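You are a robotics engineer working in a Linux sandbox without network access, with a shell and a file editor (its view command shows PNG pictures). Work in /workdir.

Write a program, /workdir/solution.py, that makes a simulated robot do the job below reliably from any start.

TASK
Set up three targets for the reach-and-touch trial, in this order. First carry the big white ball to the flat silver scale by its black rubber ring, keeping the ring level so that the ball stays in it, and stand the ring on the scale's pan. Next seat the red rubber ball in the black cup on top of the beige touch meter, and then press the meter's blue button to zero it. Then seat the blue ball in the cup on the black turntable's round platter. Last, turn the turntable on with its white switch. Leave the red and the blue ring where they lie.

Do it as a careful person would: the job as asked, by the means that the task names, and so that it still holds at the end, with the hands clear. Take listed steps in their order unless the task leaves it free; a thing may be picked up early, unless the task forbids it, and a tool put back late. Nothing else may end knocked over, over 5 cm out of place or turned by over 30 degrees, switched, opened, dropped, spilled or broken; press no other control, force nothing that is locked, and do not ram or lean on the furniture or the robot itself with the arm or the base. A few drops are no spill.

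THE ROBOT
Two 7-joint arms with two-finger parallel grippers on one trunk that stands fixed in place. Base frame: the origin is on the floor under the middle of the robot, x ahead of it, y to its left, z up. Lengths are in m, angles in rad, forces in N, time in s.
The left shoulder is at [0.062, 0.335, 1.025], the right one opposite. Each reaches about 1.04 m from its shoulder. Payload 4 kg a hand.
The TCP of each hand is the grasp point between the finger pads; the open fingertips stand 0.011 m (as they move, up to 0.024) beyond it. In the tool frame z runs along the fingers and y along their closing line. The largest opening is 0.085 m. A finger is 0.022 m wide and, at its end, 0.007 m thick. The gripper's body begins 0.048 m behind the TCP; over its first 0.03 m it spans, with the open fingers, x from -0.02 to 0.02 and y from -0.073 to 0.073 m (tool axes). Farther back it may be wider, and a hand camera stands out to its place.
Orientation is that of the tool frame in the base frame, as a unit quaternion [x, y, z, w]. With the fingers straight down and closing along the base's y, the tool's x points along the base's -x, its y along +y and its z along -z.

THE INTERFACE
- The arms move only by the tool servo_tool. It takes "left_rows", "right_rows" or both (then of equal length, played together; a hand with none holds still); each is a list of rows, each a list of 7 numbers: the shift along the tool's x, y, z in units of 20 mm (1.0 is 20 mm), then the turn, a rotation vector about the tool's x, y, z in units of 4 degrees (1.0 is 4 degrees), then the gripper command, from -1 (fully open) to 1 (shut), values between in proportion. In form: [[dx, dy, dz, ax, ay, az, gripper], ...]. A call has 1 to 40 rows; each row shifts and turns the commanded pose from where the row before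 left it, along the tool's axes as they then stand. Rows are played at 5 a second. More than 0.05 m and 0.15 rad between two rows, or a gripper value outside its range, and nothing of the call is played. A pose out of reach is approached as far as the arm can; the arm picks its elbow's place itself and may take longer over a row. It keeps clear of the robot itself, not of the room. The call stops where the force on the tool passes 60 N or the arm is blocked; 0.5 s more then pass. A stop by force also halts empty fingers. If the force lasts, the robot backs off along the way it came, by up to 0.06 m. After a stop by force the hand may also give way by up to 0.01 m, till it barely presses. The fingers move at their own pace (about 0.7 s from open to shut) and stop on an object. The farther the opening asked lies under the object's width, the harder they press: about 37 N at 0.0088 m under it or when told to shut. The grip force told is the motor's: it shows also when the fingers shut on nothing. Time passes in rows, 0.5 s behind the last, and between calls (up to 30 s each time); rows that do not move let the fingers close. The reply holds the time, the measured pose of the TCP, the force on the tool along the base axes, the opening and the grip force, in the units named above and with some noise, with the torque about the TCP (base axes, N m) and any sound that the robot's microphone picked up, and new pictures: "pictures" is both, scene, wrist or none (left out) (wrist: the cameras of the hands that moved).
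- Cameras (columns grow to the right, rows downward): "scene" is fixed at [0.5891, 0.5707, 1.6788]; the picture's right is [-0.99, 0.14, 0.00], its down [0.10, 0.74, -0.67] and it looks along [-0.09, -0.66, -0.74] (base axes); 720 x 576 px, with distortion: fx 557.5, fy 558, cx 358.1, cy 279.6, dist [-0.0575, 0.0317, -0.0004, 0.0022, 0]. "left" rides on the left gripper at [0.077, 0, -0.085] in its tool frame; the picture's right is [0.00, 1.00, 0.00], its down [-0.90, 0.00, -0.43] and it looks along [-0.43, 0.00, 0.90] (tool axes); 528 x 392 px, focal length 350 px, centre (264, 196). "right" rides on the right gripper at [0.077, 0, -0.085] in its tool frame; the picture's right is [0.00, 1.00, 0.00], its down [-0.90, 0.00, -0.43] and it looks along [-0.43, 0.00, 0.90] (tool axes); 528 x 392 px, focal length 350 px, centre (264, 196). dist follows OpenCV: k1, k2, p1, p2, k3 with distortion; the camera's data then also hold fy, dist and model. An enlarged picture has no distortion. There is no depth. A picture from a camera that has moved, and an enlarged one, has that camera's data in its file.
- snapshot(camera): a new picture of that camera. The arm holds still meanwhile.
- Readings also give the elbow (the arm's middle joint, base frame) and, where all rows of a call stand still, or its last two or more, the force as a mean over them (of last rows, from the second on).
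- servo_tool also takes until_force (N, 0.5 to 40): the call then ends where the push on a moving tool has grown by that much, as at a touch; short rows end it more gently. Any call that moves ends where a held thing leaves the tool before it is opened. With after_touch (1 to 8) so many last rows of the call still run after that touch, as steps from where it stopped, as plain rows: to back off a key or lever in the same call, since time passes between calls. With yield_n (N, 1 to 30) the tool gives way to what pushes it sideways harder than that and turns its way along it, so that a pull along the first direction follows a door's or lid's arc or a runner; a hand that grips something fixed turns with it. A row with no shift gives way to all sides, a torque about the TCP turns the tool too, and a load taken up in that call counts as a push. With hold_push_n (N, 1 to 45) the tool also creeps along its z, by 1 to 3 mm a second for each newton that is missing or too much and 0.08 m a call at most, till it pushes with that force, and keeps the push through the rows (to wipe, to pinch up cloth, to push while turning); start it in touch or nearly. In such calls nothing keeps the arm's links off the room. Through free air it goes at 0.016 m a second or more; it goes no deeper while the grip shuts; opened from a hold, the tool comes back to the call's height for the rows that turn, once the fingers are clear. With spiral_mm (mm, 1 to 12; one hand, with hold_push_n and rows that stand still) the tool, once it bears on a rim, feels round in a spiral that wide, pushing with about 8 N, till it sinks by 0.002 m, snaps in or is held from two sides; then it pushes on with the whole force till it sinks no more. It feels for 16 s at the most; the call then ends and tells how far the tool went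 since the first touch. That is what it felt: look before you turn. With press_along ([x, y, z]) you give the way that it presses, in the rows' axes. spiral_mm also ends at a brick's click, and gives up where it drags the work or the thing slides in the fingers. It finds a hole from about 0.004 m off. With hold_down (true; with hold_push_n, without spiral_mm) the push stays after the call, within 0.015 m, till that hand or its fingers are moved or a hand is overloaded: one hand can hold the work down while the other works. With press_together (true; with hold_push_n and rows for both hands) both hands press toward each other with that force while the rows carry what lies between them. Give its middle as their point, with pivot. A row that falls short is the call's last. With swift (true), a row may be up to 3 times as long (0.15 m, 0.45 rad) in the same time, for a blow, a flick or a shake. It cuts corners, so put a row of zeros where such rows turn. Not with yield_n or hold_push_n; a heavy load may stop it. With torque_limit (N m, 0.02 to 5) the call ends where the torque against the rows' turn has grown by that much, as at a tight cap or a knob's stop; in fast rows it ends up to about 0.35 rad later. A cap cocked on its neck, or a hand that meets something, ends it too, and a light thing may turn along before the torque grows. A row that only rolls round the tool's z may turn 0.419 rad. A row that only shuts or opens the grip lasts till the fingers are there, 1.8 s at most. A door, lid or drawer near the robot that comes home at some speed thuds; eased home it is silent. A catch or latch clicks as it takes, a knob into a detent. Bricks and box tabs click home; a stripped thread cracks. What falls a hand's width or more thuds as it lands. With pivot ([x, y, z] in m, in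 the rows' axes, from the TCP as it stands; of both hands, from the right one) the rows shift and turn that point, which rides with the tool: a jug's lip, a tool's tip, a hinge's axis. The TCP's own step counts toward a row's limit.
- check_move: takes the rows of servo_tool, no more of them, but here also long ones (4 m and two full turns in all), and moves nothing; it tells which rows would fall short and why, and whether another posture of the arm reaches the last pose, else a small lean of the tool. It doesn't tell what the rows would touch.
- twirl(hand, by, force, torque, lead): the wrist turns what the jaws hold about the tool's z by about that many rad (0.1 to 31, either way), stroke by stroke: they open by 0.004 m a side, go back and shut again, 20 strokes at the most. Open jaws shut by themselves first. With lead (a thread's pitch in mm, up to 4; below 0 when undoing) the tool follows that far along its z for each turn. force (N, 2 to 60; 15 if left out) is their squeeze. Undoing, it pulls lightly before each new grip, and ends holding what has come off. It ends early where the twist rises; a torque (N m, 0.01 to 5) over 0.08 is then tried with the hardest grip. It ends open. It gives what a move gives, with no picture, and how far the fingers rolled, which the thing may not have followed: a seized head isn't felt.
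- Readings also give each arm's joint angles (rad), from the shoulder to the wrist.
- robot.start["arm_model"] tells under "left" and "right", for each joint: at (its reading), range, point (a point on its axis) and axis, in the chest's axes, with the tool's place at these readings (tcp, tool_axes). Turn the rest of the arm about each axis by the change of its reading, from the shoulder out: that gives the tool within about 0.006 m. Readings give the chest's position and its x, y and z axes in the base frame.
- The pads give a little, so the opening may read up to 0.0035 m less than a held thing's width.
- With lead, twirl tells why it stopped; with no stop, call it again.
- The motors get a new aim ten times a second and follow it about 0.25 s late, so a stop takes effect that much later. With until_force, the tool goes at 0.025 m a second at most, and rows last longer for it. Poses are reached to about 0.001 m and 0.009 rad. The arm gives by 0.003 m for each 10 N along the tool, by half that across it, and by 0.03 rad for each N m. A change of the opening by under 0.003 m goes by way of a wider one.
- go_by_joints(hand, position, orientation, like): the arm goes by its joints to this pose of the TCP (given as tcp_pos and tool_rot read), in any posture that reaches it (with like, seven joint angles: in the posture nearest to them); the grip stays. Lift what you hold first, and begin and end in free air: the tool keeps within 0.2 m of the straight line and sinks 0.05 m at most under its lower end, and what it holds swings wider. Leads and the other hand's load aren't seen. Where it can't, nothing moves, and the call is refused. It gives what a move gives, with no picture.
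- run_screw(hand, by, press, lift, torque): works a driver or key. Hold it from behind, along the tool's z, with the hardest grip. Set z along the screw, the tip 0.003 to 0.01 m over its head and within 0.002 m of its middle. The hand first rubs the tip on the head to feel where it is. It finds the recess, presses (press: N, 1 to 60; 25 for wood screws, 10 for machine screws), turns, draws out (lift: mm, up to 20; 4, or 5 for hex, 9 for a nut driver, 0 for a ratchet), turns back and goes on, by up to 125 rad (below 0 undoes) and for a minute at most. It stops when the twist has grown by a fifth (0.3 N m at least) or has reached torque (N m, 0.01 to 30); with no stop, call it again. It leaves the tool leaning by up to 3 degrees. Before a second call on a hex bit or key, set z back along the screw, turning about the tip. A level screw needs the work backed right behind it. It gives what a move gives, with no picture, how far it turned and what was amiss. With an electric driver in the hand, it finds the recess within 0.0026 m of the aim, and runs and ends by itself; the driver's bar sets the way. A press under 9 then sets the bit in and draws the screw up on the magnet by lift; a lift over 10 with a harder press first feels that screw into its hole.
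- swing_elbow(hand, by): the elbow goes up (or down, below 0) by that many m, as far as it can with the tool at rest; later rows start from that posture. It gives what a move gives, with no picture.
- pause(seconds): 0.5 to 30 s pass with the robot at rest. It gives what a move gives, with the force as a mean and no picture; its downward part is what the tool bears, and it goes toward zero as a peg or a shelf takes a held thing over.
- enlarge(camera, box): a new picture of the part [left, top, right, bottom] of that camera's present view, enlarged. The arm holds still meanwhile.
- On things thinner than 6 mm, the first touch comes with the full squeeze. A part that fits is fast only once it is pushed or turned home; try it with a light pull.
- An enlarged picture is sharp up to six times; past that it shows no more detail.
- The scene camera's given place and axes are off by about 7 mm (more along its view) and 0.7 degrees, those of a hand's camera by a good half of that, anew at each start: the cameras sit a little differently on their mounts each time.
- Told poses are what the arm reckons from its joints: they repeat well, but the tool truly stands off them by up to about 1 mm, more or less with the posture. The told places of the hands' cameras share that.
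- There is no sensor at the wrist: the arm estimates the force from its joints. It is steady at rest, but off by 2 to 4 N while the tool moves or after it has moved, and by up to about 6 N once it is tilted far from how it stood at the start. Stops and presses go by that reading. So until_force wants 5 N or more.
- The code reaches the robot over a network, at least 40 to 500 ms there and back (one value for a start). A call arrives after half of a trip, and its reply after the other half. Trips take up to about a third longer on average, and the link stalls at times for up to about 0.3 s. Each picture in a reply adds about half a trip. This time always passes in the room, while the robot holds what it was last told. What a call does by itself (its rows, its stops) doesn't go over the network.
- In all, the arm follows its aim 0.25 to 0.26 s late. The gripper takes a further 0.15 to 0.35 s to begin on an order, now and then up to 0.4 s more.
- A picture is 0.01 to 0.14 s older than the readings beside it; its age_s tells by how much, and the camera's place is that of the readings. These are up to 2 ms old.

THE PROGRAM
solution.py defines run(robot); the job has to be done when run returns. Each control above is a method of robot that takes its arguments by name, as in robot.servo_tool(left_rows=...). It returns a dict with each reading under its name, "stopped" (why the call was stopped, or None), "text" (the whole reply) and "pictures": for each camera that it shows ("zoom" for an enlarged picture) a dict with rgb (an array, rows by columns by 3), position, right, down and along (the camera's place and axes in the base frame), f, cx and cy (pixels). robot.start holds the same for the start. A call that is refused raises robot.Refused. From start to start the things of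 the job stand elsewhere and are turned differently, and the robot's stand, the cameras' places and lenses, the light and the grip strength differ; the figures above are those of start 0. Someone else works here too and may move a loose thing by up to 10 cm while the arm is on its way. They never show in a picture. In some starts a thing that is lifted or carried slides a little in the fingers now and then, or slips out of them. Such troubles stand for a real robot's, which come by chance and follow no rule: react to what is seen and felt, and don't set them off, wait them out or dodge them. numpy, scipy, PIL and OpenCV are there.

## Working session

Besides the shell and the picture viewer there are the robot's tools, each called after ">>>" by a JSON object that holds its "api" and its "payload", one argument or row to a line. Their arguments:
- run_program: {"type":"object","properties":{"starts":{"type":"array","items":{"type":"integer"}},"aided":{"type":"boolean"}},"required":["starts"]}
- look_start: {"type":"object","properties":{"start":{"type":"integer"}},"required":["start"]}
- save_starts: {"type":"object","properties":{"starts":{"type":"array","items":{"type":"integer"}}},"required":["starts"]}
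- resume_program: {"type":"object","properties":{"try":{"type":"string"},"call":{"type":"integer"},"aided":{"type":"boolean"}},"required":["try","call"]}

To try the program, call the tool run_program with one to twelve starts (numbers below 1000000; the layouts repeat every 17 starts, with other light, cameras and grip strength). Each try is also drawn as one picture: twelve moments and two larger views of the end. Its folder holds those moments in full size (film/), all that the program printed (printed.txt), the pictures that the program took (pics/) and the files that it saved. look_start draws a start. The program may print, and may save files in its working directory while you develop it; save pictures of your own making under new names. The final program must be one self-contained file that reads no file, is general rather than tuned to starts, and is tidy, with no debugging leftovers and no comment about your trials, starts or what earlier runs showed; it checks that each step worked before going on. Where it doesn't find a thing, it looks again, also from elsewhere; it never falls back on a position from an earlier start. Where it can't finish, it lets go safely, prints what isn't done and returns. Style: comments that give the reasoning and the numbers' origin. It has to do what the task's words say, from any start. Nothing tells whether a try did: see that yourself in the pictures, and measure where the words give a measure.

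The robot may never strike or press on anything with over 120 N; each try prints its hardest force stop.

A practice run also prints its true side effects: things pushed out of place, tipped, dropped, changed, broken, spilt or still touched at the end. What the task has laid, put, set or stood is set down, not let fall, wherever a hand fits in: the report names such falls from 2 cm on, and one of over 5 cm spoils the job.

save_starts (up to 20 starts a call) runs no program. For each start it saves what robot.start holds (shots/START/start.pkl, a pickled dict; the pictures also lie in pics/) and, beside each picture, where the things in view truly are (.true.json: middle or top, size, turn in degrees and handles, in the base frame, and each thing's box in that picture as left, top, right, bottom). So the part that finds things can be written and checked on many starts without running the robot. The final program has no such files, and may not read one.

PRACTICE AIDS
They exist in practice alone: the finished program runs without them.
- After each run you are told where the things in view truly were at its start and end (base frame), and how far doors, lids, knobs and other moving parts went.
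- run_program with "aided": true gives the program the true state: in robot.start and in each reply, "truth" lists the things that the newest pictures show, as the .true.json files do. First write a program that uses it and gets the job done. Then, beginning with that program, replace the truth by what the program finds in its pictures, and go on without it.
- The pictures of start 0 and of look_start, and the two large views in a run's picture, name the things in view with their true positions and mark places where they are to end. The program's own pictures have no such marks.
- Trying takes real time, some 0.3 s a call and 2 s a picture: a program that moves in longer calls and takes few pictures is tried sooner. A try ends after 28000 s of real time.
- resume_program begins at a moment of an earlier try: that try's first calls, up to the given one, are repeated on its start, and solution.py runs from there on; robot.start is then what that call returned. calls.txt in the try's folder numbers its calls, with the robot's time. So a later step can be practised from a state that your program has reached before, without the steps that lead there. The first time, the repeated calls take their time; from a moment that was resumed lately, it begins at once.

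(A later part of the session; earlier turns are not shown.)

```bash
cd /workdir; ls; ls dev | head -80; wc -l dev/p_*.py; cat dev/build.sh dev/mkexp.sh dev/r.sh
```

```text
dev
pics
runs
shots
solution.py
start0
brief.sh
build.sh
e.sh
e1.py
e2.py
e3.py
e4.py
e5.py
ed.py
lib0.py
m0.png
m1.png
m2.png
mkexp.sh
mont.py
off.py
old
p_arm.py
p_head.py
p_job.py
p_see.py
pr.sh
r.sh
sol_010.py
sol_020.py
sol_035.py
stats.py
t1.py
t10.py
t11.py
t12.py
t13.py
t14.py
t15.py
t16.py
t17.py
t18.py
t19.py
t2.py
t20.py
t21.py
t22.py
t23.py
t24.py
t25.py
t26.py
t27.py
t3.py
t4.py
t5.py
t6.py
t7.py
t8.py
t9.py
tile.py
trailer.py
v.png
v2.png
x1.py
x10.py
x11.py
x12.py
x13.py
x14.py
x15.py
x16.py
x17.py
x18.py
x19.py
x2.py
x20.py
x21.py
x22.py
x23.py
x24.py
x25.py
x3.py
x4.py
x5.py
x6.py
  335 dev/p_arm.py
   73 dev/p_head.py
  639 dev/p_job.py
  342 dev/p_see.py
 1389 total
#!/bin/bash
cd /workdir; cat dev/p_head.py dev/p_see.py dev/p_arm.py dev/p_job.py > solution.py
if [ "$1" = final ]; then sed -i '/^ *trace(/d' solution.py; else cat dev/trailer.py >> solution.py; fi
python -c "import ast;ast.parse(open('solution.py').read())"
#!/bin/bash
# builds solution.py from the parts with an experiment's run(); $1 = experiment file
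cd /workdir; cat dev/p_head.py dev/p_see.py dev/p_arm.py dev/p_job.py $1 dev/trailer.py > solution.py
python -c "import ast;ast.parse(open('solution.py').read())"
#!/bin/bash
for d in /workdir/runs/$1_start*; do echo "== ${d##*/}"; sed 's/ q\[.*//' $d/log.txt | grep -E "EXPDROP|RINGS|ROLL|DRAG|CARRY|DOWN|Trying|Freeing|Not done|ONPAN|Trace" | cut -c1-${2:-135} | awk '!(/RINGS/ && /\[\]$/)' | head -${3:-30}; done
```

```bash
cd /workdir; cat dev/p_head.py dev/p_see.py
```

```text
"""Sets up the three targets of the reach-and-touch trial.

The hand cameras survey the table. The right hand carries the white ball by its ring to
the scale, seats the red ball on the touch meter and zeroes the meter; the left hand seats
the blue ball on the turntable and switches that on. Each thing is looked at again just
before the hand gets to it, and each step is checked before the next one begins.

Lengths are in m, forces in N. Yaw and pitch are in degrees. Sizes of things were measured
in rectified pictures and by touch; their places always come from the present pictures.
"""
from collections import deque, namedtuple
from itertools import cycle

import cv2
import numpy as np
from scipy.optimize import least_squares
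from scipy.spatial.transform import Rotation

UP = np.array([0.0, 0.0, 1.0])
TABLE = 0.85                        # height of the table's top

RADIUS = {"white": 0.05, "red": 0.03, "blue": 0.028}
WHITE_ON_RING = 0.052               # from the ring's foot to the middle of the white ball
RING_RADIUS, RING_HEIGHT = 0.0395, 0.014

SCALE_HALF = np.array([0.11, 0.085])    # half its length and half its width
PAN_TOP = TABLE + 0.018
PAN_FROM_SCALE = np.array([0.018, 0])   # in a device's own axes, x runs from front to back
SCALE_PRINT = [[-0.086, 0], [-0.086, -0.055]]           # the display and the tare button

CUP_RADIUS = 0.0395                 # outside; both cups are alike
METER_TOP = TABLE + 0.051
METER_RIM, METER_SEAT = TABLE + 0.075, TABLE + 0.066    # seat: where the ball's foot rests
BUTTON_TOP, BUTTON_SIDE = TABLE + 0.063, 0.02
BUTTON_FROM_CUP = np.array([-0.131, -0.045])
METER_FROM_CUP, METER_HALF = np.array([-0.055, 0]), np.array([0.105, 0.08])
CORD_FROM_CUP, CORD_HALF = np.array([0.2, 0]), np.array([0.15, 0.05])   # the strip it lies in

DECK_TOP, PLATTER_TOP = TABLE + 0.046, TABLE + 0.056    # the turntable's lid and platter
PLATTER_RADIUS, CUP_ORBIT = 0.095, 0.045
PLATTER_RIM, PLATTER_SEAT = TABLE + 0.072, TABLE + 0.063
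DECK_FROM_PLATTER, DECK_HALF = np.array([-0.036, 0]), np.array([0.14, 0.104])
DISPLAY_FROM_PLATTER = np.array([-0.148, 0.004])
DISPLAY_HALF = np.array([0.013, 0.043])
SWITCH_FROM_PLATTER = np.array([-0.148, 0.080])         # the lever's pivot


class Trouble(Exception):
    """A step could not be done, or did not work."""


def heading(yaw):
    return np.array([np.cos(np.radians(yaw)), np.sin(np.radians(yaw)), 0.0])


def bearing(vector):
    return np.degrees(np.arctan2(vector[1], vector[0]))


def at_height(point, z):
    return np.array([point[0], point[1], z])


def apart(a, b):
    """The distance of two points as seen from above."""
    return np.hypot(a[0] - b[0], a[1] - b[1])


def offset(origin, yaw, local):
    """Points given by x and y in a thing's own axes, in the base frame."""
    return origin + np.asarray(local) @ np.array([heading(yaw), heading(yaw + 90)])


# ---------------------------------------------------------------------------- seeing

# The left finger in its camera's picture when open, with 15 px for the mount's error.
FINGER_PIXELS = np.array([[0, 300], [80, 238], [165, 238], [165, 335], [130, 392], [0, 392]])
# How large a thing may seem, to a camera that is up to 2 cm off its told height.
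SIZES = np.linspace(0.96, 1.04, 5)

Scale = namedtuple("Scale", "middle yaw pan")
Meter = namedtuple("Meter", "cup button yaw")
Turntable = namedtuple("Turntable", "platter cup switch yaw")


class View:
    """A hand camera's picture. Pixels that fingers or other things hide are NaN."""

    def __init__(self, picture, balance, mount):
        self.focal = picture["f"]
        self.middle = np.array([picture["cx"], picture["cy"]]) - 0.5
        self.told_origin = np.array(picture["position"])
        self.told_axes = np.column_stack([picture[k] for k in ("right", "down", "along")])
        self.remount(mount)
        # A little blur against the grain; the added 4 keeps ratios of dark pixels calm.
        self.rgb = (cv2.GaussianBlur(picture["rgb"].astype("f"), (0, 0), 0.8) + 4) / balance
        fingers = np.zeros(self.rgb.shape[:2], np.uint8)
        cv2.fillPoly(fingers, [FINGER_PIXELS], 1)
        self.rgb[(fingers | fingers[:, ::-1]) > 0] = np.nan

    def remount(self, mount):
        self.origin = self.told_origin + self.told_axes @ mount[:3]
        self.axes = self.told_axes @ Rotation.from_rotvec(mount[3:]).as_matrix()

    @property
    def light(self):
        """The log of the brightness, so that differences don't depend on the exposure."""
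        return np.log(self.rgb.mean(axis=2))

    @property
    def detail(self):
        """How far each pixel stands out from those round it, as print does."""
        light = self.light
        return np.abs(light - cv2.GaussianBlur(light, (0, 0), 2))

    def tint(self, colour):
        """How far red or blue stands out: 0 for grey, 1 for the pure colour."""
        red, green, blue = np.moveaxis(self.rgb, 2, 0)
        if colour == "red":
            return 1 - np.maximum(green, blue) / red
        return 1 - (red + green) / (2 * blue)

    def pixels(self, points):
        local = (points - self.origin) @ self.axes
        return self.middle + self.focal * local[..., :2] / np.maximum(local[..., 2:], 1e-3)

    def sample(self, image, points):
        where = self.pixels(points).astype("f")
        rows = where.reshape(-1, where.shape[-2], 2)
        values = cv2.remap(image, rows, None, cv2.INTER_LINEAR, borderValue=np.nan)
        return values.reshape(where.shape[:-1])

    def grid(self, near, half, cell, z, yaw=0):
        """A square of points at height z, laid out along a thing's axes."""
        steps = np.arange(-half, half + cell / 2, cell)
        local = np.stack(np.meshgrid(steps, steps, indexing="ij"), axis=-1)
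        return offset(at_height(near, z), yaw, local)

    def slid(self, point, z):
        """The point at height z that lies on the same line of sight."""
        sight = point - self.origin
        return self.origin + sight * (z - self.origin[2]) / sight[2]

    def aim(self, z):
        """The point at height z in the middle of the picture."""
        return self.slid(self.origin + self.axes[:, 2], z)

    def hide(self, spheres):
        for *centre, radius in spheres:
            corners = self.pixels(self.outline(np.array(centre), radius, solid=True))
            cv2.fillPoly(self.rgb, [corners.astype(np.int32)], (np.nan,) * 3)

    def outline(self, centres, radius, solid, count=24):
        """Points round level discs, or round the silhouettes of balls if solid."""
        turn = np.linspace(0, 2 * np.pi, count, endpoint=False)[:, None]
        centres = centres[..., None, :]
        if not solid:
            return centres + radius * np.hstack([np.cos(turn), np.sin(turn), 0 * turn])
        sight = centres - self.origin
        distance = np.linalg.norm(sight, axis=-1, keepdims=True)
        across = np.cross(sight, self.axes[:, 0])
        across /= np.linalg.norm(across, axis=-1, keepdims=True)
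        rim = across * np.cos(turn) + np.cross(sight / distance, across) * np.sin(turn)
        return centres + rim * radius / np.sqrt(np.maximum(1 - (radius / distance) ** 2, 0.1))


def mean_of_seen(values, least):
    """The mean over the last axis, or -1 where less than that share of it is seen."""
    seen = np.isfinite(values)
    mean = np.nansum(values, axis=-1) / np.maximum(seen.sum(axis=-1), 1)
    return np.where(seen.mean(axis=-1) >= least, mean, -1)


def fit_outline(view, image, guess, radius, solid, sign, bands=(0.12, 0.07, 0.04)):
    """Fits a level disc or a ball of known radius to the edges near a guess.

    sign is 1 for a thing brighter than what lies round it, -1 for a darker one and 0 for
    either. Gives the centre and the share of the seen outline that edges bear out.
    """
    centre = np.array(guess, float)
    for band in bands:
        sizes = radius * (1 + np.linspace(-band, band, 41))
        rings = np.array([view.outline(centre, size, solid, 72) for size in sizes])
        pixel = np.linalg.norm(centre - view.origin) / view.focal
        fall = -np.gradient(view.sample(image, rings), sizes / pixel, axis=0)
        fall = sign * fall if sign else np.abs(fall)
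        seen = np.flatnonzero(np.isfinite(fall).all(axis=0))
        # The grain makes steps of about 1 % a pixel; a true edge makes several.
        sharp = seen[fall[:, seen].max(axis=0) > 0.015]
        if len(sharp) < 20:
            return centre, 0.0
        rays = rings[fall[:, sharp].argmax(axis=0), sharp] - view.origin
        rays /= np.linalg.norm(rays, axis=1, keepdims=True)

        def misses(step):
            place = centre + step
            if solid:
                away = np.cross(rays, place - view.origin)
            else:
                away = view.origin + rays * (place[2] - view.origin[2]) / rays[:, 2:] - place
            return (np.linalg.norm(away, axis=1) - radius) / pixel

        # Solving for a step from zero makes the solver set out by millimetres, not by metres.
        fit = least_squares(misses, np.zeros(3), loss="cauchy", x_scale=0.002)
        centre = centre + fit.x
    return centre, np.sum(np.abs(fit.fun) < 1.2) / len(seen)


def find_round(view, z, radius, solid, contrast, near=None, within=0.45, least=0.6, clear=0.85):
    """All discs or balls of this size at about this height, the clearest first.

    They are brighter than what lies round them by the contrast, or darker if it is below 0.
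    `least` of the outline has to be in view, and `clear` of that has to show the contrast.
    """
    places = view.grid(view.aim(z) if near is None else near, within, radius / 9, z)
    light = view.light
    inside = view.sample(light, view.outline(places, 0.87 * radius, solid))
    outside = view.sample(light, view.outline(places, 1.13 * radius, solid))
    # All directions that have the contrast count alike: a few strong ones are no circle.
    score = mean_of_seen(np.clip((inside - outside) / contrast, -1, 1), least)
    found = []
    while score.max() > clear:
        own = np.linalg.norm(places - places[score == score.max()][0], axis=-1) < radius
        guess = places[own & (score > score.max() - 0.04)].mean(axis=0)
        centre, support = fit_outline(view, light, guess, radius, solid, np.sign(contrast))
        # A ball's distance follows from its size in the picture, to within some 3 %. A disc
        # shows its side wall too, so its known height is the better guide.
        slack = 0.015 + (0.04 if solid else 0.09) * (view.origin[2] - z)
        if support > 0.45 and abs(centre[2] - z) < slack:
            found.append(centre if solid else view.slid(centre, z))
        score[own] = -1
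    return found


def find_white_ball(view, floor):
    """The bright ball that is smooth: grain makes a detail of up to 0.01, print one of 0.05."""
    for ball in find_round(view, floor + WHITE_ON_RING, RADIUS["white"], True, 0.2):
        face = np.vstack([view.outline(ball, radius, True) for radius in (0.01, 0.02, 0.03)])
        if mean_of_seen(view.sample(view.detail, face), 0.3) < 0.02:
            return ball
    return None


def find_rings(view, floor, near, ball):
    """The ring that the white ball has left: under the ball if that lies on its rim.

    There a third of the ring shows, dark in the ball's shade. In the open most of it shows,
    but it shines and is only a tenth darker than the table.
    """
    view.hide([[*ball, RADIUS["white"] + 0.003]])
    search = (-0.15, ball, 0.04, 0.33) if on_rim(ball, floor) else (-0.07, near, 0.15, 0.7)
    return find_round(view, floor + RING_HEIGHT / 2, RING_RADIUS, False, *search)


def on_rim(ball, floor):
    """On the ring's rim, the white ball lies 12 mm higher than in its hollow."""
    return abs(ball[2] - floor - RING_HEIGHT - RADIUS["white"]) < 0.006


def patches(view, colour, z, least_tint):
    """The coloured patches of a picture, laid on height z: middle, area and girth.

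    The girth is the radius of the largest circle in the patch, and the middle is that
    circle's. So a ball is told from an empty ring, even where the two touch.
    """
    cell = 0.001
    places = view.grid(view.aim(z), min(0.4, view.origin[2] - z), cell, z)
    tint = view.sample(view.tint(colour), places)
    mask = (tint > least_tint).astype(np.uint8)
    # Glints and seams leave gaps of a few mm.
    mask = cv2.morphologyEx(mask, cv2.MORPH_CLOSE, cv2.getStructuringElement(2, (9, 9)))
    depth = cv2.distanceTransform(mask, cv2.DIST_L2, cv2.DIST_MASK_PRECISE) * cell
    count, labels, stats, _ = cv2.connectedComponentsWithStats(mask)
    for label in range(1, count):
        area = stats[label, cv2.CC_STAT_AREA] * cell ** 2
        if area > 1e-4:
            own = np.where(labels == label, depth, 0)
            yield places[own >= own.max() - cell].mean(axis=0), area, own.max()


def find_small_ball(view, colour, floor):
    """The middle of the red or blue ball. Nothing else of its colour is half as thick."""
    radius = RADIUS[colour]
    thick = [(girth, middle) for middle, _, girth in patches(view, colour, floor + radius, 0.25)
             if 0.75 * radius < girth < 2 * radius]
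    if not thick:
        return None
    girth, middle = max(thick, key=lambda patch: patch[0])
    if girth > 1.15 * radius:
        # The patch is as wide as the ring round the ball, so its middle is that of the ring.
        middle = at_height(view.slid(middle, floor + 0.011), middle[2])
    return middle


def find_buttons(view):
    """Blue patches that have the zero button's size; glare leaves it only a pale tint."""
    return [middle for middle, area, girth in patches(view, "blue", BUTTON_TOP, 0.14)
            if 0.6 < area / BUTTON_SIDE ** 2 < 2.2 and girth > 0.35 * BUTTON_SIDE]


def find_cups(view, rim, near=None, within=0.45):
    return find_round(view, rim, CUP_RADIUS, False, -0.2, near, within)


def find_meter(view):
    """The meter is the black cup that has a blue button at the right distance."""
    for button in find_buttons(view):
        for cup in find_cups(view, METER_RIM, button, 0.16):
            if abs(apart(cup, button) - np.linalg.norm(BUTTON_FROM_CUP)) < 0.012:
                return Meter(cup, button, bearing(button - cup) - bearing(BUTTON_FROM_CUP))
    return None


def find_switch(view, near, yaw):
    """The pivot of the white lever that stands out from the black lid near this place."""
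    places = view.grid(near, 0.03, 0.0005, DECK_TOP + 0.008, yaw)
    light = view.sample(view.light, places)
    # The lever and its foot show as 24 x 14 mm; lettering, screws and glints are thinner.
    white = (light > np.nanmedian(light) + 0.35).astype(np.uint8)
    white = cv2.morphologyEx(white, cv2.MORPH_OPEN, np.ones((13, 13), np.uint8))
    count, labels = cv2.connectedComponents(white)
    blots = [places[labels == label] for label in range(1, count)]
    middles = [blot.mean(axis=0) for blot in blots if 1e-4 < len(blot) * 0.0005 ** 2 < 6e-4]
    # While it is off, the lever leans forward, which puts the blot 4 mm before the pivot.
    pivots = [at_height(middle, DECK_TOP) + 0.004 * heading(yaw) for middle in middles]
    return min((p for p in pivots if apart(p, near) < 0.02),
               key=lambda p: apart(p, near), default=None)


def find_turntable(view):
    """A bright platter with a cup on it; the display on the lid tells where its front is."""
    yaws = np.arange(-180, 180, 0.5)
    edge = np.array([[x, y] for x in (-1, 1) for y in np.linspace(-0.9, 0.9, 10)]
                    + [[x, y] for x in (-0.5, 0, 0.5) for y in (-1, 1)])
    margin = 0.003 * np.where(np.abs(edge) == 1, edge, 0)
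    # The cup takes up or hides as much as a quarter of the platter's outline.
    for platter in find_round(view, PLATTER_TOP, PLATTER_RADIUS, False, 0.2, clear=0.65):
        lid, light, score = at_height(platter, DECK_TOP), view.light, -1
        for size in SIZES:
            inside, outside = (view.sample(light, np.array([offset(
                lid, yaw, size * DISPLAY_FROM_PLATTER + edge * DISPLAY_HALF + side * margin)
                for yaw in yaws])) for side in (-1, 1))
            score = np.maximum(score, mean_of_seen(np.clip((inside - outside) / 0.4, -1, 1), 0.7))
        if score.max() < 0.5:
            continue
        yaw = bearing(sum(heading(yaw) for yaw in yaws[score > score.max() - 0.05]))
        cups = [cup for cup in find_cups(view, PLATTER_RIM, platter, 0.06)
                if abs(apart(cup, platter) - CUP_ORBIT) < 0.008]
        if cups:
            return Turntable(platter, cups[0], offset(lid, yaw, SWITCH_FROM_PLATTER), yaw)
    return None


def score_scale(flat, cell):
    """For each cell of a level map, how well four edges frame a scale centred on it.

    Edges are the only sure sign, as the polished top shows anything from white to grey.
    """
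    half = np.round(SCALE_HALF / cell).astype(int)
    length, width = 2 * half - 15                       # without the rounded corners
    steps = [np.abs(np.gradient(flat, axis=axis)) for axis in (0, 1)]
    shares = []
    for axis, side in enumerate([(width, 1), (1, length)]):
        # The share of a side that shows an edge running the right way. The less of it is
        # seen, the nearer that share is taken to a half.
        edges = np.clip((steps[axis] - steps[1 - axis]) / 0.04, 0, 1)
        shares.append((cv2.blur(np.nan_to_num(edges), side) + 0.1)
                      / (cv2.blur(np.isfinite(edges).astype("f"), side) + 0.2))
    score = 0
    for size in SIZES:
        sides = [np.roll(shares[axis], round(way * size * SCALE_HALF[axis] / cell), axis)
                 for axis in (0, 1) for way in (-1, 1)]
        score = np.maximum(score, 0.75 * np.mean(sides, axis=0) + 0.25 * np.min(sides, axis=0))
    # Within the edges the top is smooth, and on the whole no darker than the table.
    rough, seen, level = (cv2.blur(np.nan_to_num(image).astype("f"), (width, length))
                          for image in (np.maximum(*steps) > 0.1, np.isfinite(flat), flat))
    inside = np.zeros(flat.shape, bool)
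    inside[half[0]:-half[0], half[1]:-half[1]] = True
    return np.where(inside & (seen > 0.4) & (level > -0.2), score - rough, 0)


def find_scale(view, meter, before=None):
    """The scale, anywhere in the picture or near where it was before."""
    if meter is None:
        return None
    cell, light = 0.002, view.light
    near, half = (view.aim(PAN_TOP), 0.36) if before is None else (before.middle, 0.25)
    yaws = np.arange(-90, 90, 2) if before is None else before.yaw + np.arange(-40, 41, 2)
    # The meter's top has much the same outline, so it is left out.
    meter_middle = offset(at_height(meter.cup, PAN_TOP), meter.yaw, METER_FROM_CUP)
    matches = []
    for yaw in yaws:
        places = view.grid(near, half, cell, PAN_TOP, yaw)
        score = score_scale(view.sample(light, places), cell)
        score[np.linalg.norm(places - meter_middle, axis=-1) < 0.13] = 0
        matches.append((score.max(), places[score == score.max()][0], yaw))
    score, middle, yaw = max(matches, key=lambda match: match[0])
    trace('SCALE', round(float(score), 2), middle, yaw)
    # The whole scale scores 0.75 to 0.9; partly hidden by the other hand, 0.65 or more.
    if score < (0.7 if before is None else 0.6):
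        return None
    if before is None:
        # The front is the end with the sharp print of the display and the tare button. That
        # has a detail of 0.1, or half of it in glare. The maker's name at the back has up to
        # 0.04, which is also granted to an end that isn't in view.
        front, back = (max(mean_of_seen(view.sample(view.detail, view.grid(
            offset(middle, facing, spot), 0.01, 0.001, PAN_TOP).reshape(-1, 3)), 0.8)
            for spot in SCALE_PRINT) for facing in (yaw, yaw + 180))
        lesser = min(front, back) if min(front, back) >= 0 else 0.04
        if max(front, back) < max(0.045, 1.5 * lesser):
            return None
        yaw += 180 * (back > front)
    return Scale(middle, yaw, offset(middle, yaw, PAN_FROM_SCALE))
```

```bash
cd /workdir; cat dev/p_arm.py
```

```text
# ---------------------------------------------------------------------------- moving

OPEN = 0.085
CAMERA = np.array([0.077, 0, -0.085])       # in the tool's axes
CAMERA_TILT = 25.4                          # it looks this much steeper than the fingers
# The TCP's height for free travel: go_by_joints may sink 0.05 m under it, and the fingers
# then still pass 0.04 m over the highest thing, the red ball on the meter.
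SAFE = TABLE + 0.24
WITHDRAW = 0.045                            # back along the fingers, this frees them of a thing
# Joint angles with the elbow up and out, well off the straight-up upper arm where the
# shoulder would have to spin round. The two arms' joints are mirror images of each other.
EASY_POSTURE = np.array([-0.3, 0.8, -0.7, 1.4, 0.3, 1.0, 0.0])
EASY_WEIGHT = np.array([0.3, 1.0, 0.6, 0.0, 0.3, 0.6, 0.3])

# The gripper's body, the box under it, the camera and the wrist as spheres in the tool's
# axes: x, y, z and radius.
BODY_SPHERES = ([[0, 0, -0.07, 0.03], [-0.032, 0, -0.1, 0.025], [*CAMERA, 0.03]]
                + [[0, 0, z, 0.047] for z in np.arange(-0.11, -0.32, -0.04)])

Pose = namedtuple("Pose", "position axes")
# An upright box on the table, given by the middle of its top, and all that lies within
# `rounding` of it. With no width, that makes a ball on a post.
Block = namedtuple("Block", "top yaw half rounding")
# A held thing: the pose at which it was gripped, its middle in the tool's axes, and the
# opening that frees it.
Load = namedtuple("Load", "name home middle opening")


def tool_axes(yaw, pitch):
    """Fingers pointing toward yaw and pitch under level, with the camera on top."""
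    sine, cosine = np.sin(np.radians(pitch)), np.cos(np.radians(pitch))
    x, z = heading(yaw) * sine + UP * cosine, heading(yaw) * cosine - UP * sine
    return np.column_stack([x, np.cross(z, x), z])


def shifted(pose, shift):
    return Pose(pose.position + shift, pose.axes)


def backed(pose, distance):
    return shifted(pose, -distance * pose.axes[:, 2])


def between(a, b, share):
    turn = Rotation.from_matrix(a.axes.T @ b.axes).as_rotvec()
    return Pose(a.position + share * (b.position - a.position),
                a.axes @ Rotation.from_rotvec(share * turn).as_matrix())


def camera_pose(target, distance, yaw, slope=90):
    """The pose from which the hand's camera looks down this slope at the target."""
    axes = tool_axes(yaw, slope - CAMERA_TILT)
    return Pose(target - distance * tool_axes(yaw, slope)[:, 2] - axes @ CAMERA, axes)


def clearance(spheres, blocks):
    """The least gap between the spheres and the blocks; below 0 they overlap."""
    gaps = [1.0]
    for block in blocks:
        local = (spheres[:, :3] - block.top) @ Rotation.from_euler(
            "z", block.yaw, degrees=True).as_matrix()
        local[:, :2] = np.abs(local[:, :2]) - block.half
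        outside = np.linalg.norm(np.maximum(local, 0), axis=1)
        gaps.append(np.min(outside - block.rounding - spheres[:, 3]))
    return min(gaps)


def fingertip(opening):
    """How far the fingertips stand beyond the TCP: they swing forward as they shut.

    An arc of the fingers' 0.0575 m links, from 0.011 when open to 0.024 when shut.
    """
    return np.sqrt(0.0575 ** 2 - (opening / 2 - 0.0055) ** 2) - 0.033


def hand_spheres(pose, opening=OPEN):
    """Spheres that hold the hand. A finger's pad and joint move with it, its knuckle less so."""
    pad, tip = opening / 2, fingertip(opening)
    finger = [(pad + 0.0035, tip - 0.009, 0.011), (pad + 0.0075, tip - 0.036, 0.013),
              (pad + 0.0175, tip - 0.051, 0.013), (0.032 + pad / 2, -0.06, 0.02)]
    spheres = np.array(BODY_SPHERES + [[0, side * y, z, radius]
                                       for y, z, radius in finger for side in (-1, 1)])
    return np.column_stack([pose.position + spheres[:, :3] @ pose.axes.T, spheres[:, 3]])


class Arm:
    """The arm's geometry, to choose postures and to tell how easy a pose is."""

    def __init__(self, start, side):
        model = start["arm_model"][side]
        self.mirror = 1 if side == "right" else -1
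        self.zero, self.range = np.array(model["at"]), np.array(model["range"])
        self.points = np.array(model["point"]) + start["chest position"]
        self.directions = np.array(model["axis"])
        self.tool = Pose(np.array(model["tcp"]) + start["chest position"],
                         np.array(model["tool_axes"]).T)
        self.shoulder = self.points[1]

    def forward(self, joints):
        """The tool's pose, and its Jacobian."""
        turns = Rotation.from_rotvec(self.directions * (joints - self.zero)[:, None]).as_matrix()
        axes, shift, points, directions = np.eye(3), np.zeros(3), [], []
        for point, direction, turn in zip(self.points, self.directions, turns):
            points.append(axes @ point + shift)
            directions.append(axes @ direction)
            shift, axes = shift + axes @ (point - turn @ point), axes @ turn
        position = axes @ self.tool.position + shift
        jacobian = np.hstack([np.cross(directions, position - np.array(points)), directions]).T
        return Pose(position, axes @ self.tool.axes), jacobian

    def posture(self, pose):
        """The joint angles nearest to the easy posture that reach the pose, or None."""
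        joints = EASY_POSTURE.copy()
        for step in range(80):
            now, jacobian = self.forward(joints)
            error = np.r_[pose.position - now.position,
                          Rotation.from_matrix(pose.axes @ now.axes.T).as_rotvec()]
            pull = 0.4 * EASY_WEIGHT * (EASY_POSTURE - joints) * (step < 65)
            change = pull + jacobian.T @ np.linalg.solve(
                jacobian @ jacobian.T + 1e-4 * np.eye(6), error - jacobian @ pull)
            joints = np.clip(joints + change / max(1, np.abs(change).max() / 0.3), *self.range.T)
        return joints if np.abs(error).max() < 0.001 else None

    def ease(self, pose):
        """How far (rad) the joints stay from their ends at this pose; -1 if out of reach."""
        joints = self.posture(pose)
        if joints is None:
            return -1
        # An elbow bent by under 0.3 rad has next to no reach left.
        return min(np.min(joints - self.range[:, 0]), np.min(self.range[:, 1] - joints),
                   joints[3] - 0.3)


class Hand:
    """One arm with its gripper and camera. A move that doesn't arrive raises Trouble."""

    def __init__(self, robot, side):
        self.robot, self.side = robot, side
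        self.arm = Arm(robot.start, side)
        self.reply = robot.start
        self.opening = OPEN                 # as asked of the fingers
        self.load = None
        self.balance = None                 # the table's colour as this camera shows it
        self.mount = np.zeros(6)            # the camera's shift and turn off its told place

    def reading(self, name):
        return self.reply[f"{self.side}_{name}"]

    @property
    def pose(self):
        return Pose(np.array(self.reading("tcp_pos")),
                    Rotation.from_quat(self.reading("tool_rot")).as_matrix())

    def holds(self):
        """Fingers that are asked for an opening press only while something is between."""
        return self.load is not None and self.reading("grasp_force") > 3

    def room(self, pose, blocks, opening=OPEN):
        """1 where the hand has 2 cm to the blocks and 0.4 rad to its joints' ends; less with less.

        That is room enough. It counts at the pose and where the hand comes and goes.
        """
        ends = (pose, backed(pose, WITHDRAW))
        gap = min(clearance(hand_spheres(end, opening), blocks) for end in ends) / 0.02
        return gap if gap < 0 else min(1, gap, *(self.arm.ease(end) / 0.4 for end in ends))

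    def roomiest(self, options, blocks):
        """Of options (drawback, pose, ...), the one whose room most outweighs its drawback."""
        best = max(options, key=lambda option: self.room(option[1], blocks) - option[0])
        trace('ROOM', best[0], best[1].position, bearing(best[1].axes[:, 2]), self.room(best[1], blocks))
        if self.room(best[1], blocks) < 0.1:
            raise Trouble(f"there is no room for the {self.side} hand")
        return best

    def load_at(self, pose):
        """A sphere round the load with the hand at this pose, 5 mm wider for its sliding."""
        if not self.holds():
            raise Trouble(f"the {self.side} hand has lost its load")
        return np.r_[pose.position + pose.axes @ self.load.middle, RADIUS[self.load.name] + 0.005]

    def look(self):
        picture = self.robot.snapshot(camera=self.side)["pictures"][self.side]
        if self.balance is None:
            # The first picture shows mostly the grey table, which so becomes (1, 1, 1).
            upper = picture["rgb"][:FINGER_PIXELS[:, 1].min()].reshape(-1, 3)
            self.balance = np.median(upper, axis=0).astype("f") + 4
        return View(picture, self.balance, self.mount)

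    def rows(self, pose, step):
        """servo_tool's rows for the straight line from the present pose to this one."""
        start = self.pose
        shift = pose.position - start.position
        turn = Rotation.from_matrix(start.axes.T @ pose.axes).as_rotvec()
        count = int(max(np.linalg.norm(shift) / step, np.linalg.norm(turn) / (4 * step))) + 1
        return [[*(shift @ between(start, pose, row / count).axes / count / 0.02).tolist(),
                 *(np.degrees(turn) / count / 4).tolist(), float(1 - 2 * self.opening / OPEN)]
                for row in range(count)]

    def play(self, rows, **options):
        """Plays the rows, and gives the reason if they were stopped."""
        for first in range(0, len(rows), 40):
            self.reply = self.robot.servo_tool(
                **{f"{self.side}_rows": rows[first:first + 40]}, **options)
            if self.reply["stopped"] or "out of reach" in self.reply["text"]:
                return self.reply["stopped"] or "the pose is out of reach"
        return None

    def move(self, pose, step=0.03, within=0.003, **options):
        """A straight move at `step` a row, mended until it is within that of the pose."""
        for _ in range(3):
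            stopped = self.play(self.rows(pose, step), **options)
            if stopped:
                raise Trouble(f"the {self.side} hand was stopped: {stopped}")
            miss = np.linalg.norm(self.pose.position - pose.position)
            if miss < within:
                return
        if miss > 0.003:
            raise Trouble(f"the {self.side} hand stays {miss:.3f} m off its aim")

    def feel(self, shift, force=5):
        """Creeps by that shift, and tells whether a touch ended it."""
        stopped = self.play(self.rows(shifted(self.pose, shift), 0.001), until_force=force)
        if stopped and "force on the tool changed" not in stopped:
            raise Trouble(f"the {self.side} hand was stopped: {stopped}")
        return bool(stopped)

    def rub(self, poses, force):
        """Takes the steps between these poses with shut fingers, pressing down all the way."""
        rows = [[*((b.position - a.position) @ a.axes / 0.02).tolist(), 0, 0, 0, 1]
                for a, b in zip(poses, poses[1:])]
        stopped = self.play(rows, hold_push_n=force, press_along=(-UP @ poses[0].axes).tolist())
        if stopped:
            raise Trouble(f"the {self.side} hand was stopped: {stopped}")

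    def grip(self, opening):
        self.opening = opening
        self.play(self.rows(self.pose, 1))

    def take(self, name, middle, opening, widths):
        """Shuts the fingers, and tells whether they press on something of such a width."""
        before = self.opening
        self.grip(opening)
        self.load = Load(name, self.pose, (middle - self.pose.position) @ self.pose.axes, before)
        return widths[0] < self.reading("width") < widths[1] and self.reading("grasp_force") > 6

    def release(self):
        """Opens the fingers as far as they were before the grip, and draws them back."""
        self.grip(self.load.opening)
        self.load = None
        self.withdraw()

    def withdraw(self):
        self.move(backed(self.pose, WITHDRAW), 0.01)

    def overhead(self, pose):
        """The pose raised to the safe height, and drawn in as far as the arm's reach asks."""
        high = shifted(pose, UP * max(0, SAFE - pose.position[2]))
        nearer = (shifted(high, -way * heading(self.yaw_to(pose.position)))
                  for way in np.arange(0, 0.15, 0.02))
        return next((there for there in nearer if self.arm.ease(there) > 0.1), high)

    def rise(self):
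        """Goes up to the safe height. Empty fingers open there, out of the camera's way."""
        if self.pose.position[2] < SAFE - 0.01:
            self.move(self.overhead(self.pose))
        if self.load is None and self.opening < OPEN:
            self.grip(OPEN)

    def travel(self, pose):
        """Goes anywhere: up, across by the joints into an easy posture, and down."""
        high = self.overhead(pose)
        joints = self.arm.posture(high)
        if joints is None:
            raise Trouble(f"the {self.side} hand can't reach {pose.position.round(2)}")
        self.rise()
        aim = dict(hand=self.side, position=high.position.tolist(), like=joints.tolist(),
                   orientation=Rotation.from_matrix(high.axes).as_quat().tolist())
        try:
            self.reply = self.robot.go_by_joints(**aim)
        except self.robot.Refused:
            # Higher up and nearer the aim, the joints have more room to find a way.
            trace('REFUSED')
            self.move(shifted(between(self.pose, high, 0.5), 0.05 * UP))
            self.reply = self.robot.go_by_joints(**aim)
        if self.reply["stopped"]:
            raise Trouble(f"the {self.side} arm was stopped: {self.reply['stopped']}")
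        if np.linalg.norm(high.position - pose.position) > 0.001:
            self.move(pose)

    def park(self):
        """High up on its own side, out of the other hand's way."""
        place = np.array([0.55, -0.45 * self.arm.mirror, SAFE + 0.06])
        if apart(self.pose.position, place) > 0.05:
            self.travel(Pose(place, tool_axes(0, 65)))

    def yaw_to(self, point):
        return bearing(point - self.arm.shoulder)

    def look_at(self, point, distance, turn=0):
        """A picture of the point from straight above, or as nearly so as the arm reaches."""
        for slope in (90, 80, 70, 60, 50):
            pose = camera_pose(point, distance, self.yaw_to(point) + turn, slope)
            if self.arm.ease(shifted(pose, UP * max(0, SAFE - pose.position[2]))) > 0.1:
                break
        self.travel(pose)
        return self.look()

    def calibrate(self, sightings, height):
        """Finds the camera's mount from views of one point, and gives that point.

        Each sighting is a view and the point as placed by it. A mount's error turns with
        the hand while the point stays, which tells the two apart. The weights are the
        spreads to be expected: for the mount 3.5 mm across its view, 6 mm along it and 0.35
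        degrees; for a sighting 0.6 mm across it and more along it; 1 mm for the known height.
        """
        def misfit(unknown):
            shift, turn, point = unknown.reshape(3, 3)
            parts = [shift / [0.0035, 0.0035, 0.006], turn / 0.006, [(point[2] - height) / 0.001]]
            for view, seen in sightings:
                sight = (seen - view.origin) @ view.axes
                miss = ((point - view.told_origin) @ view.told_axes
                        - shift - sight - np.cross(turn, sight))
                along = sight * (miss @ sight) / (sight @ sight)
                parts += [(miss - along) / 0.0006, along / (0.0006 + 0.03 * sight @ sight)]
            return np.concatenate(parts)

        fit = least_squares(misfit, np.r_[np.zeros(6), sightings[0][1]], x_scale=0.001)
        trace('CAL', fit.x[6:], fit.x[:6], round(fit.cost, 1))
        # A sound fit leaves a cost of a few units; far more means that the point has moved.
        if fit.cost > 25:
            raise Trouble("the views don't agree")
        self.mount = fit.x[:6]
        return fit.x[6:]
```

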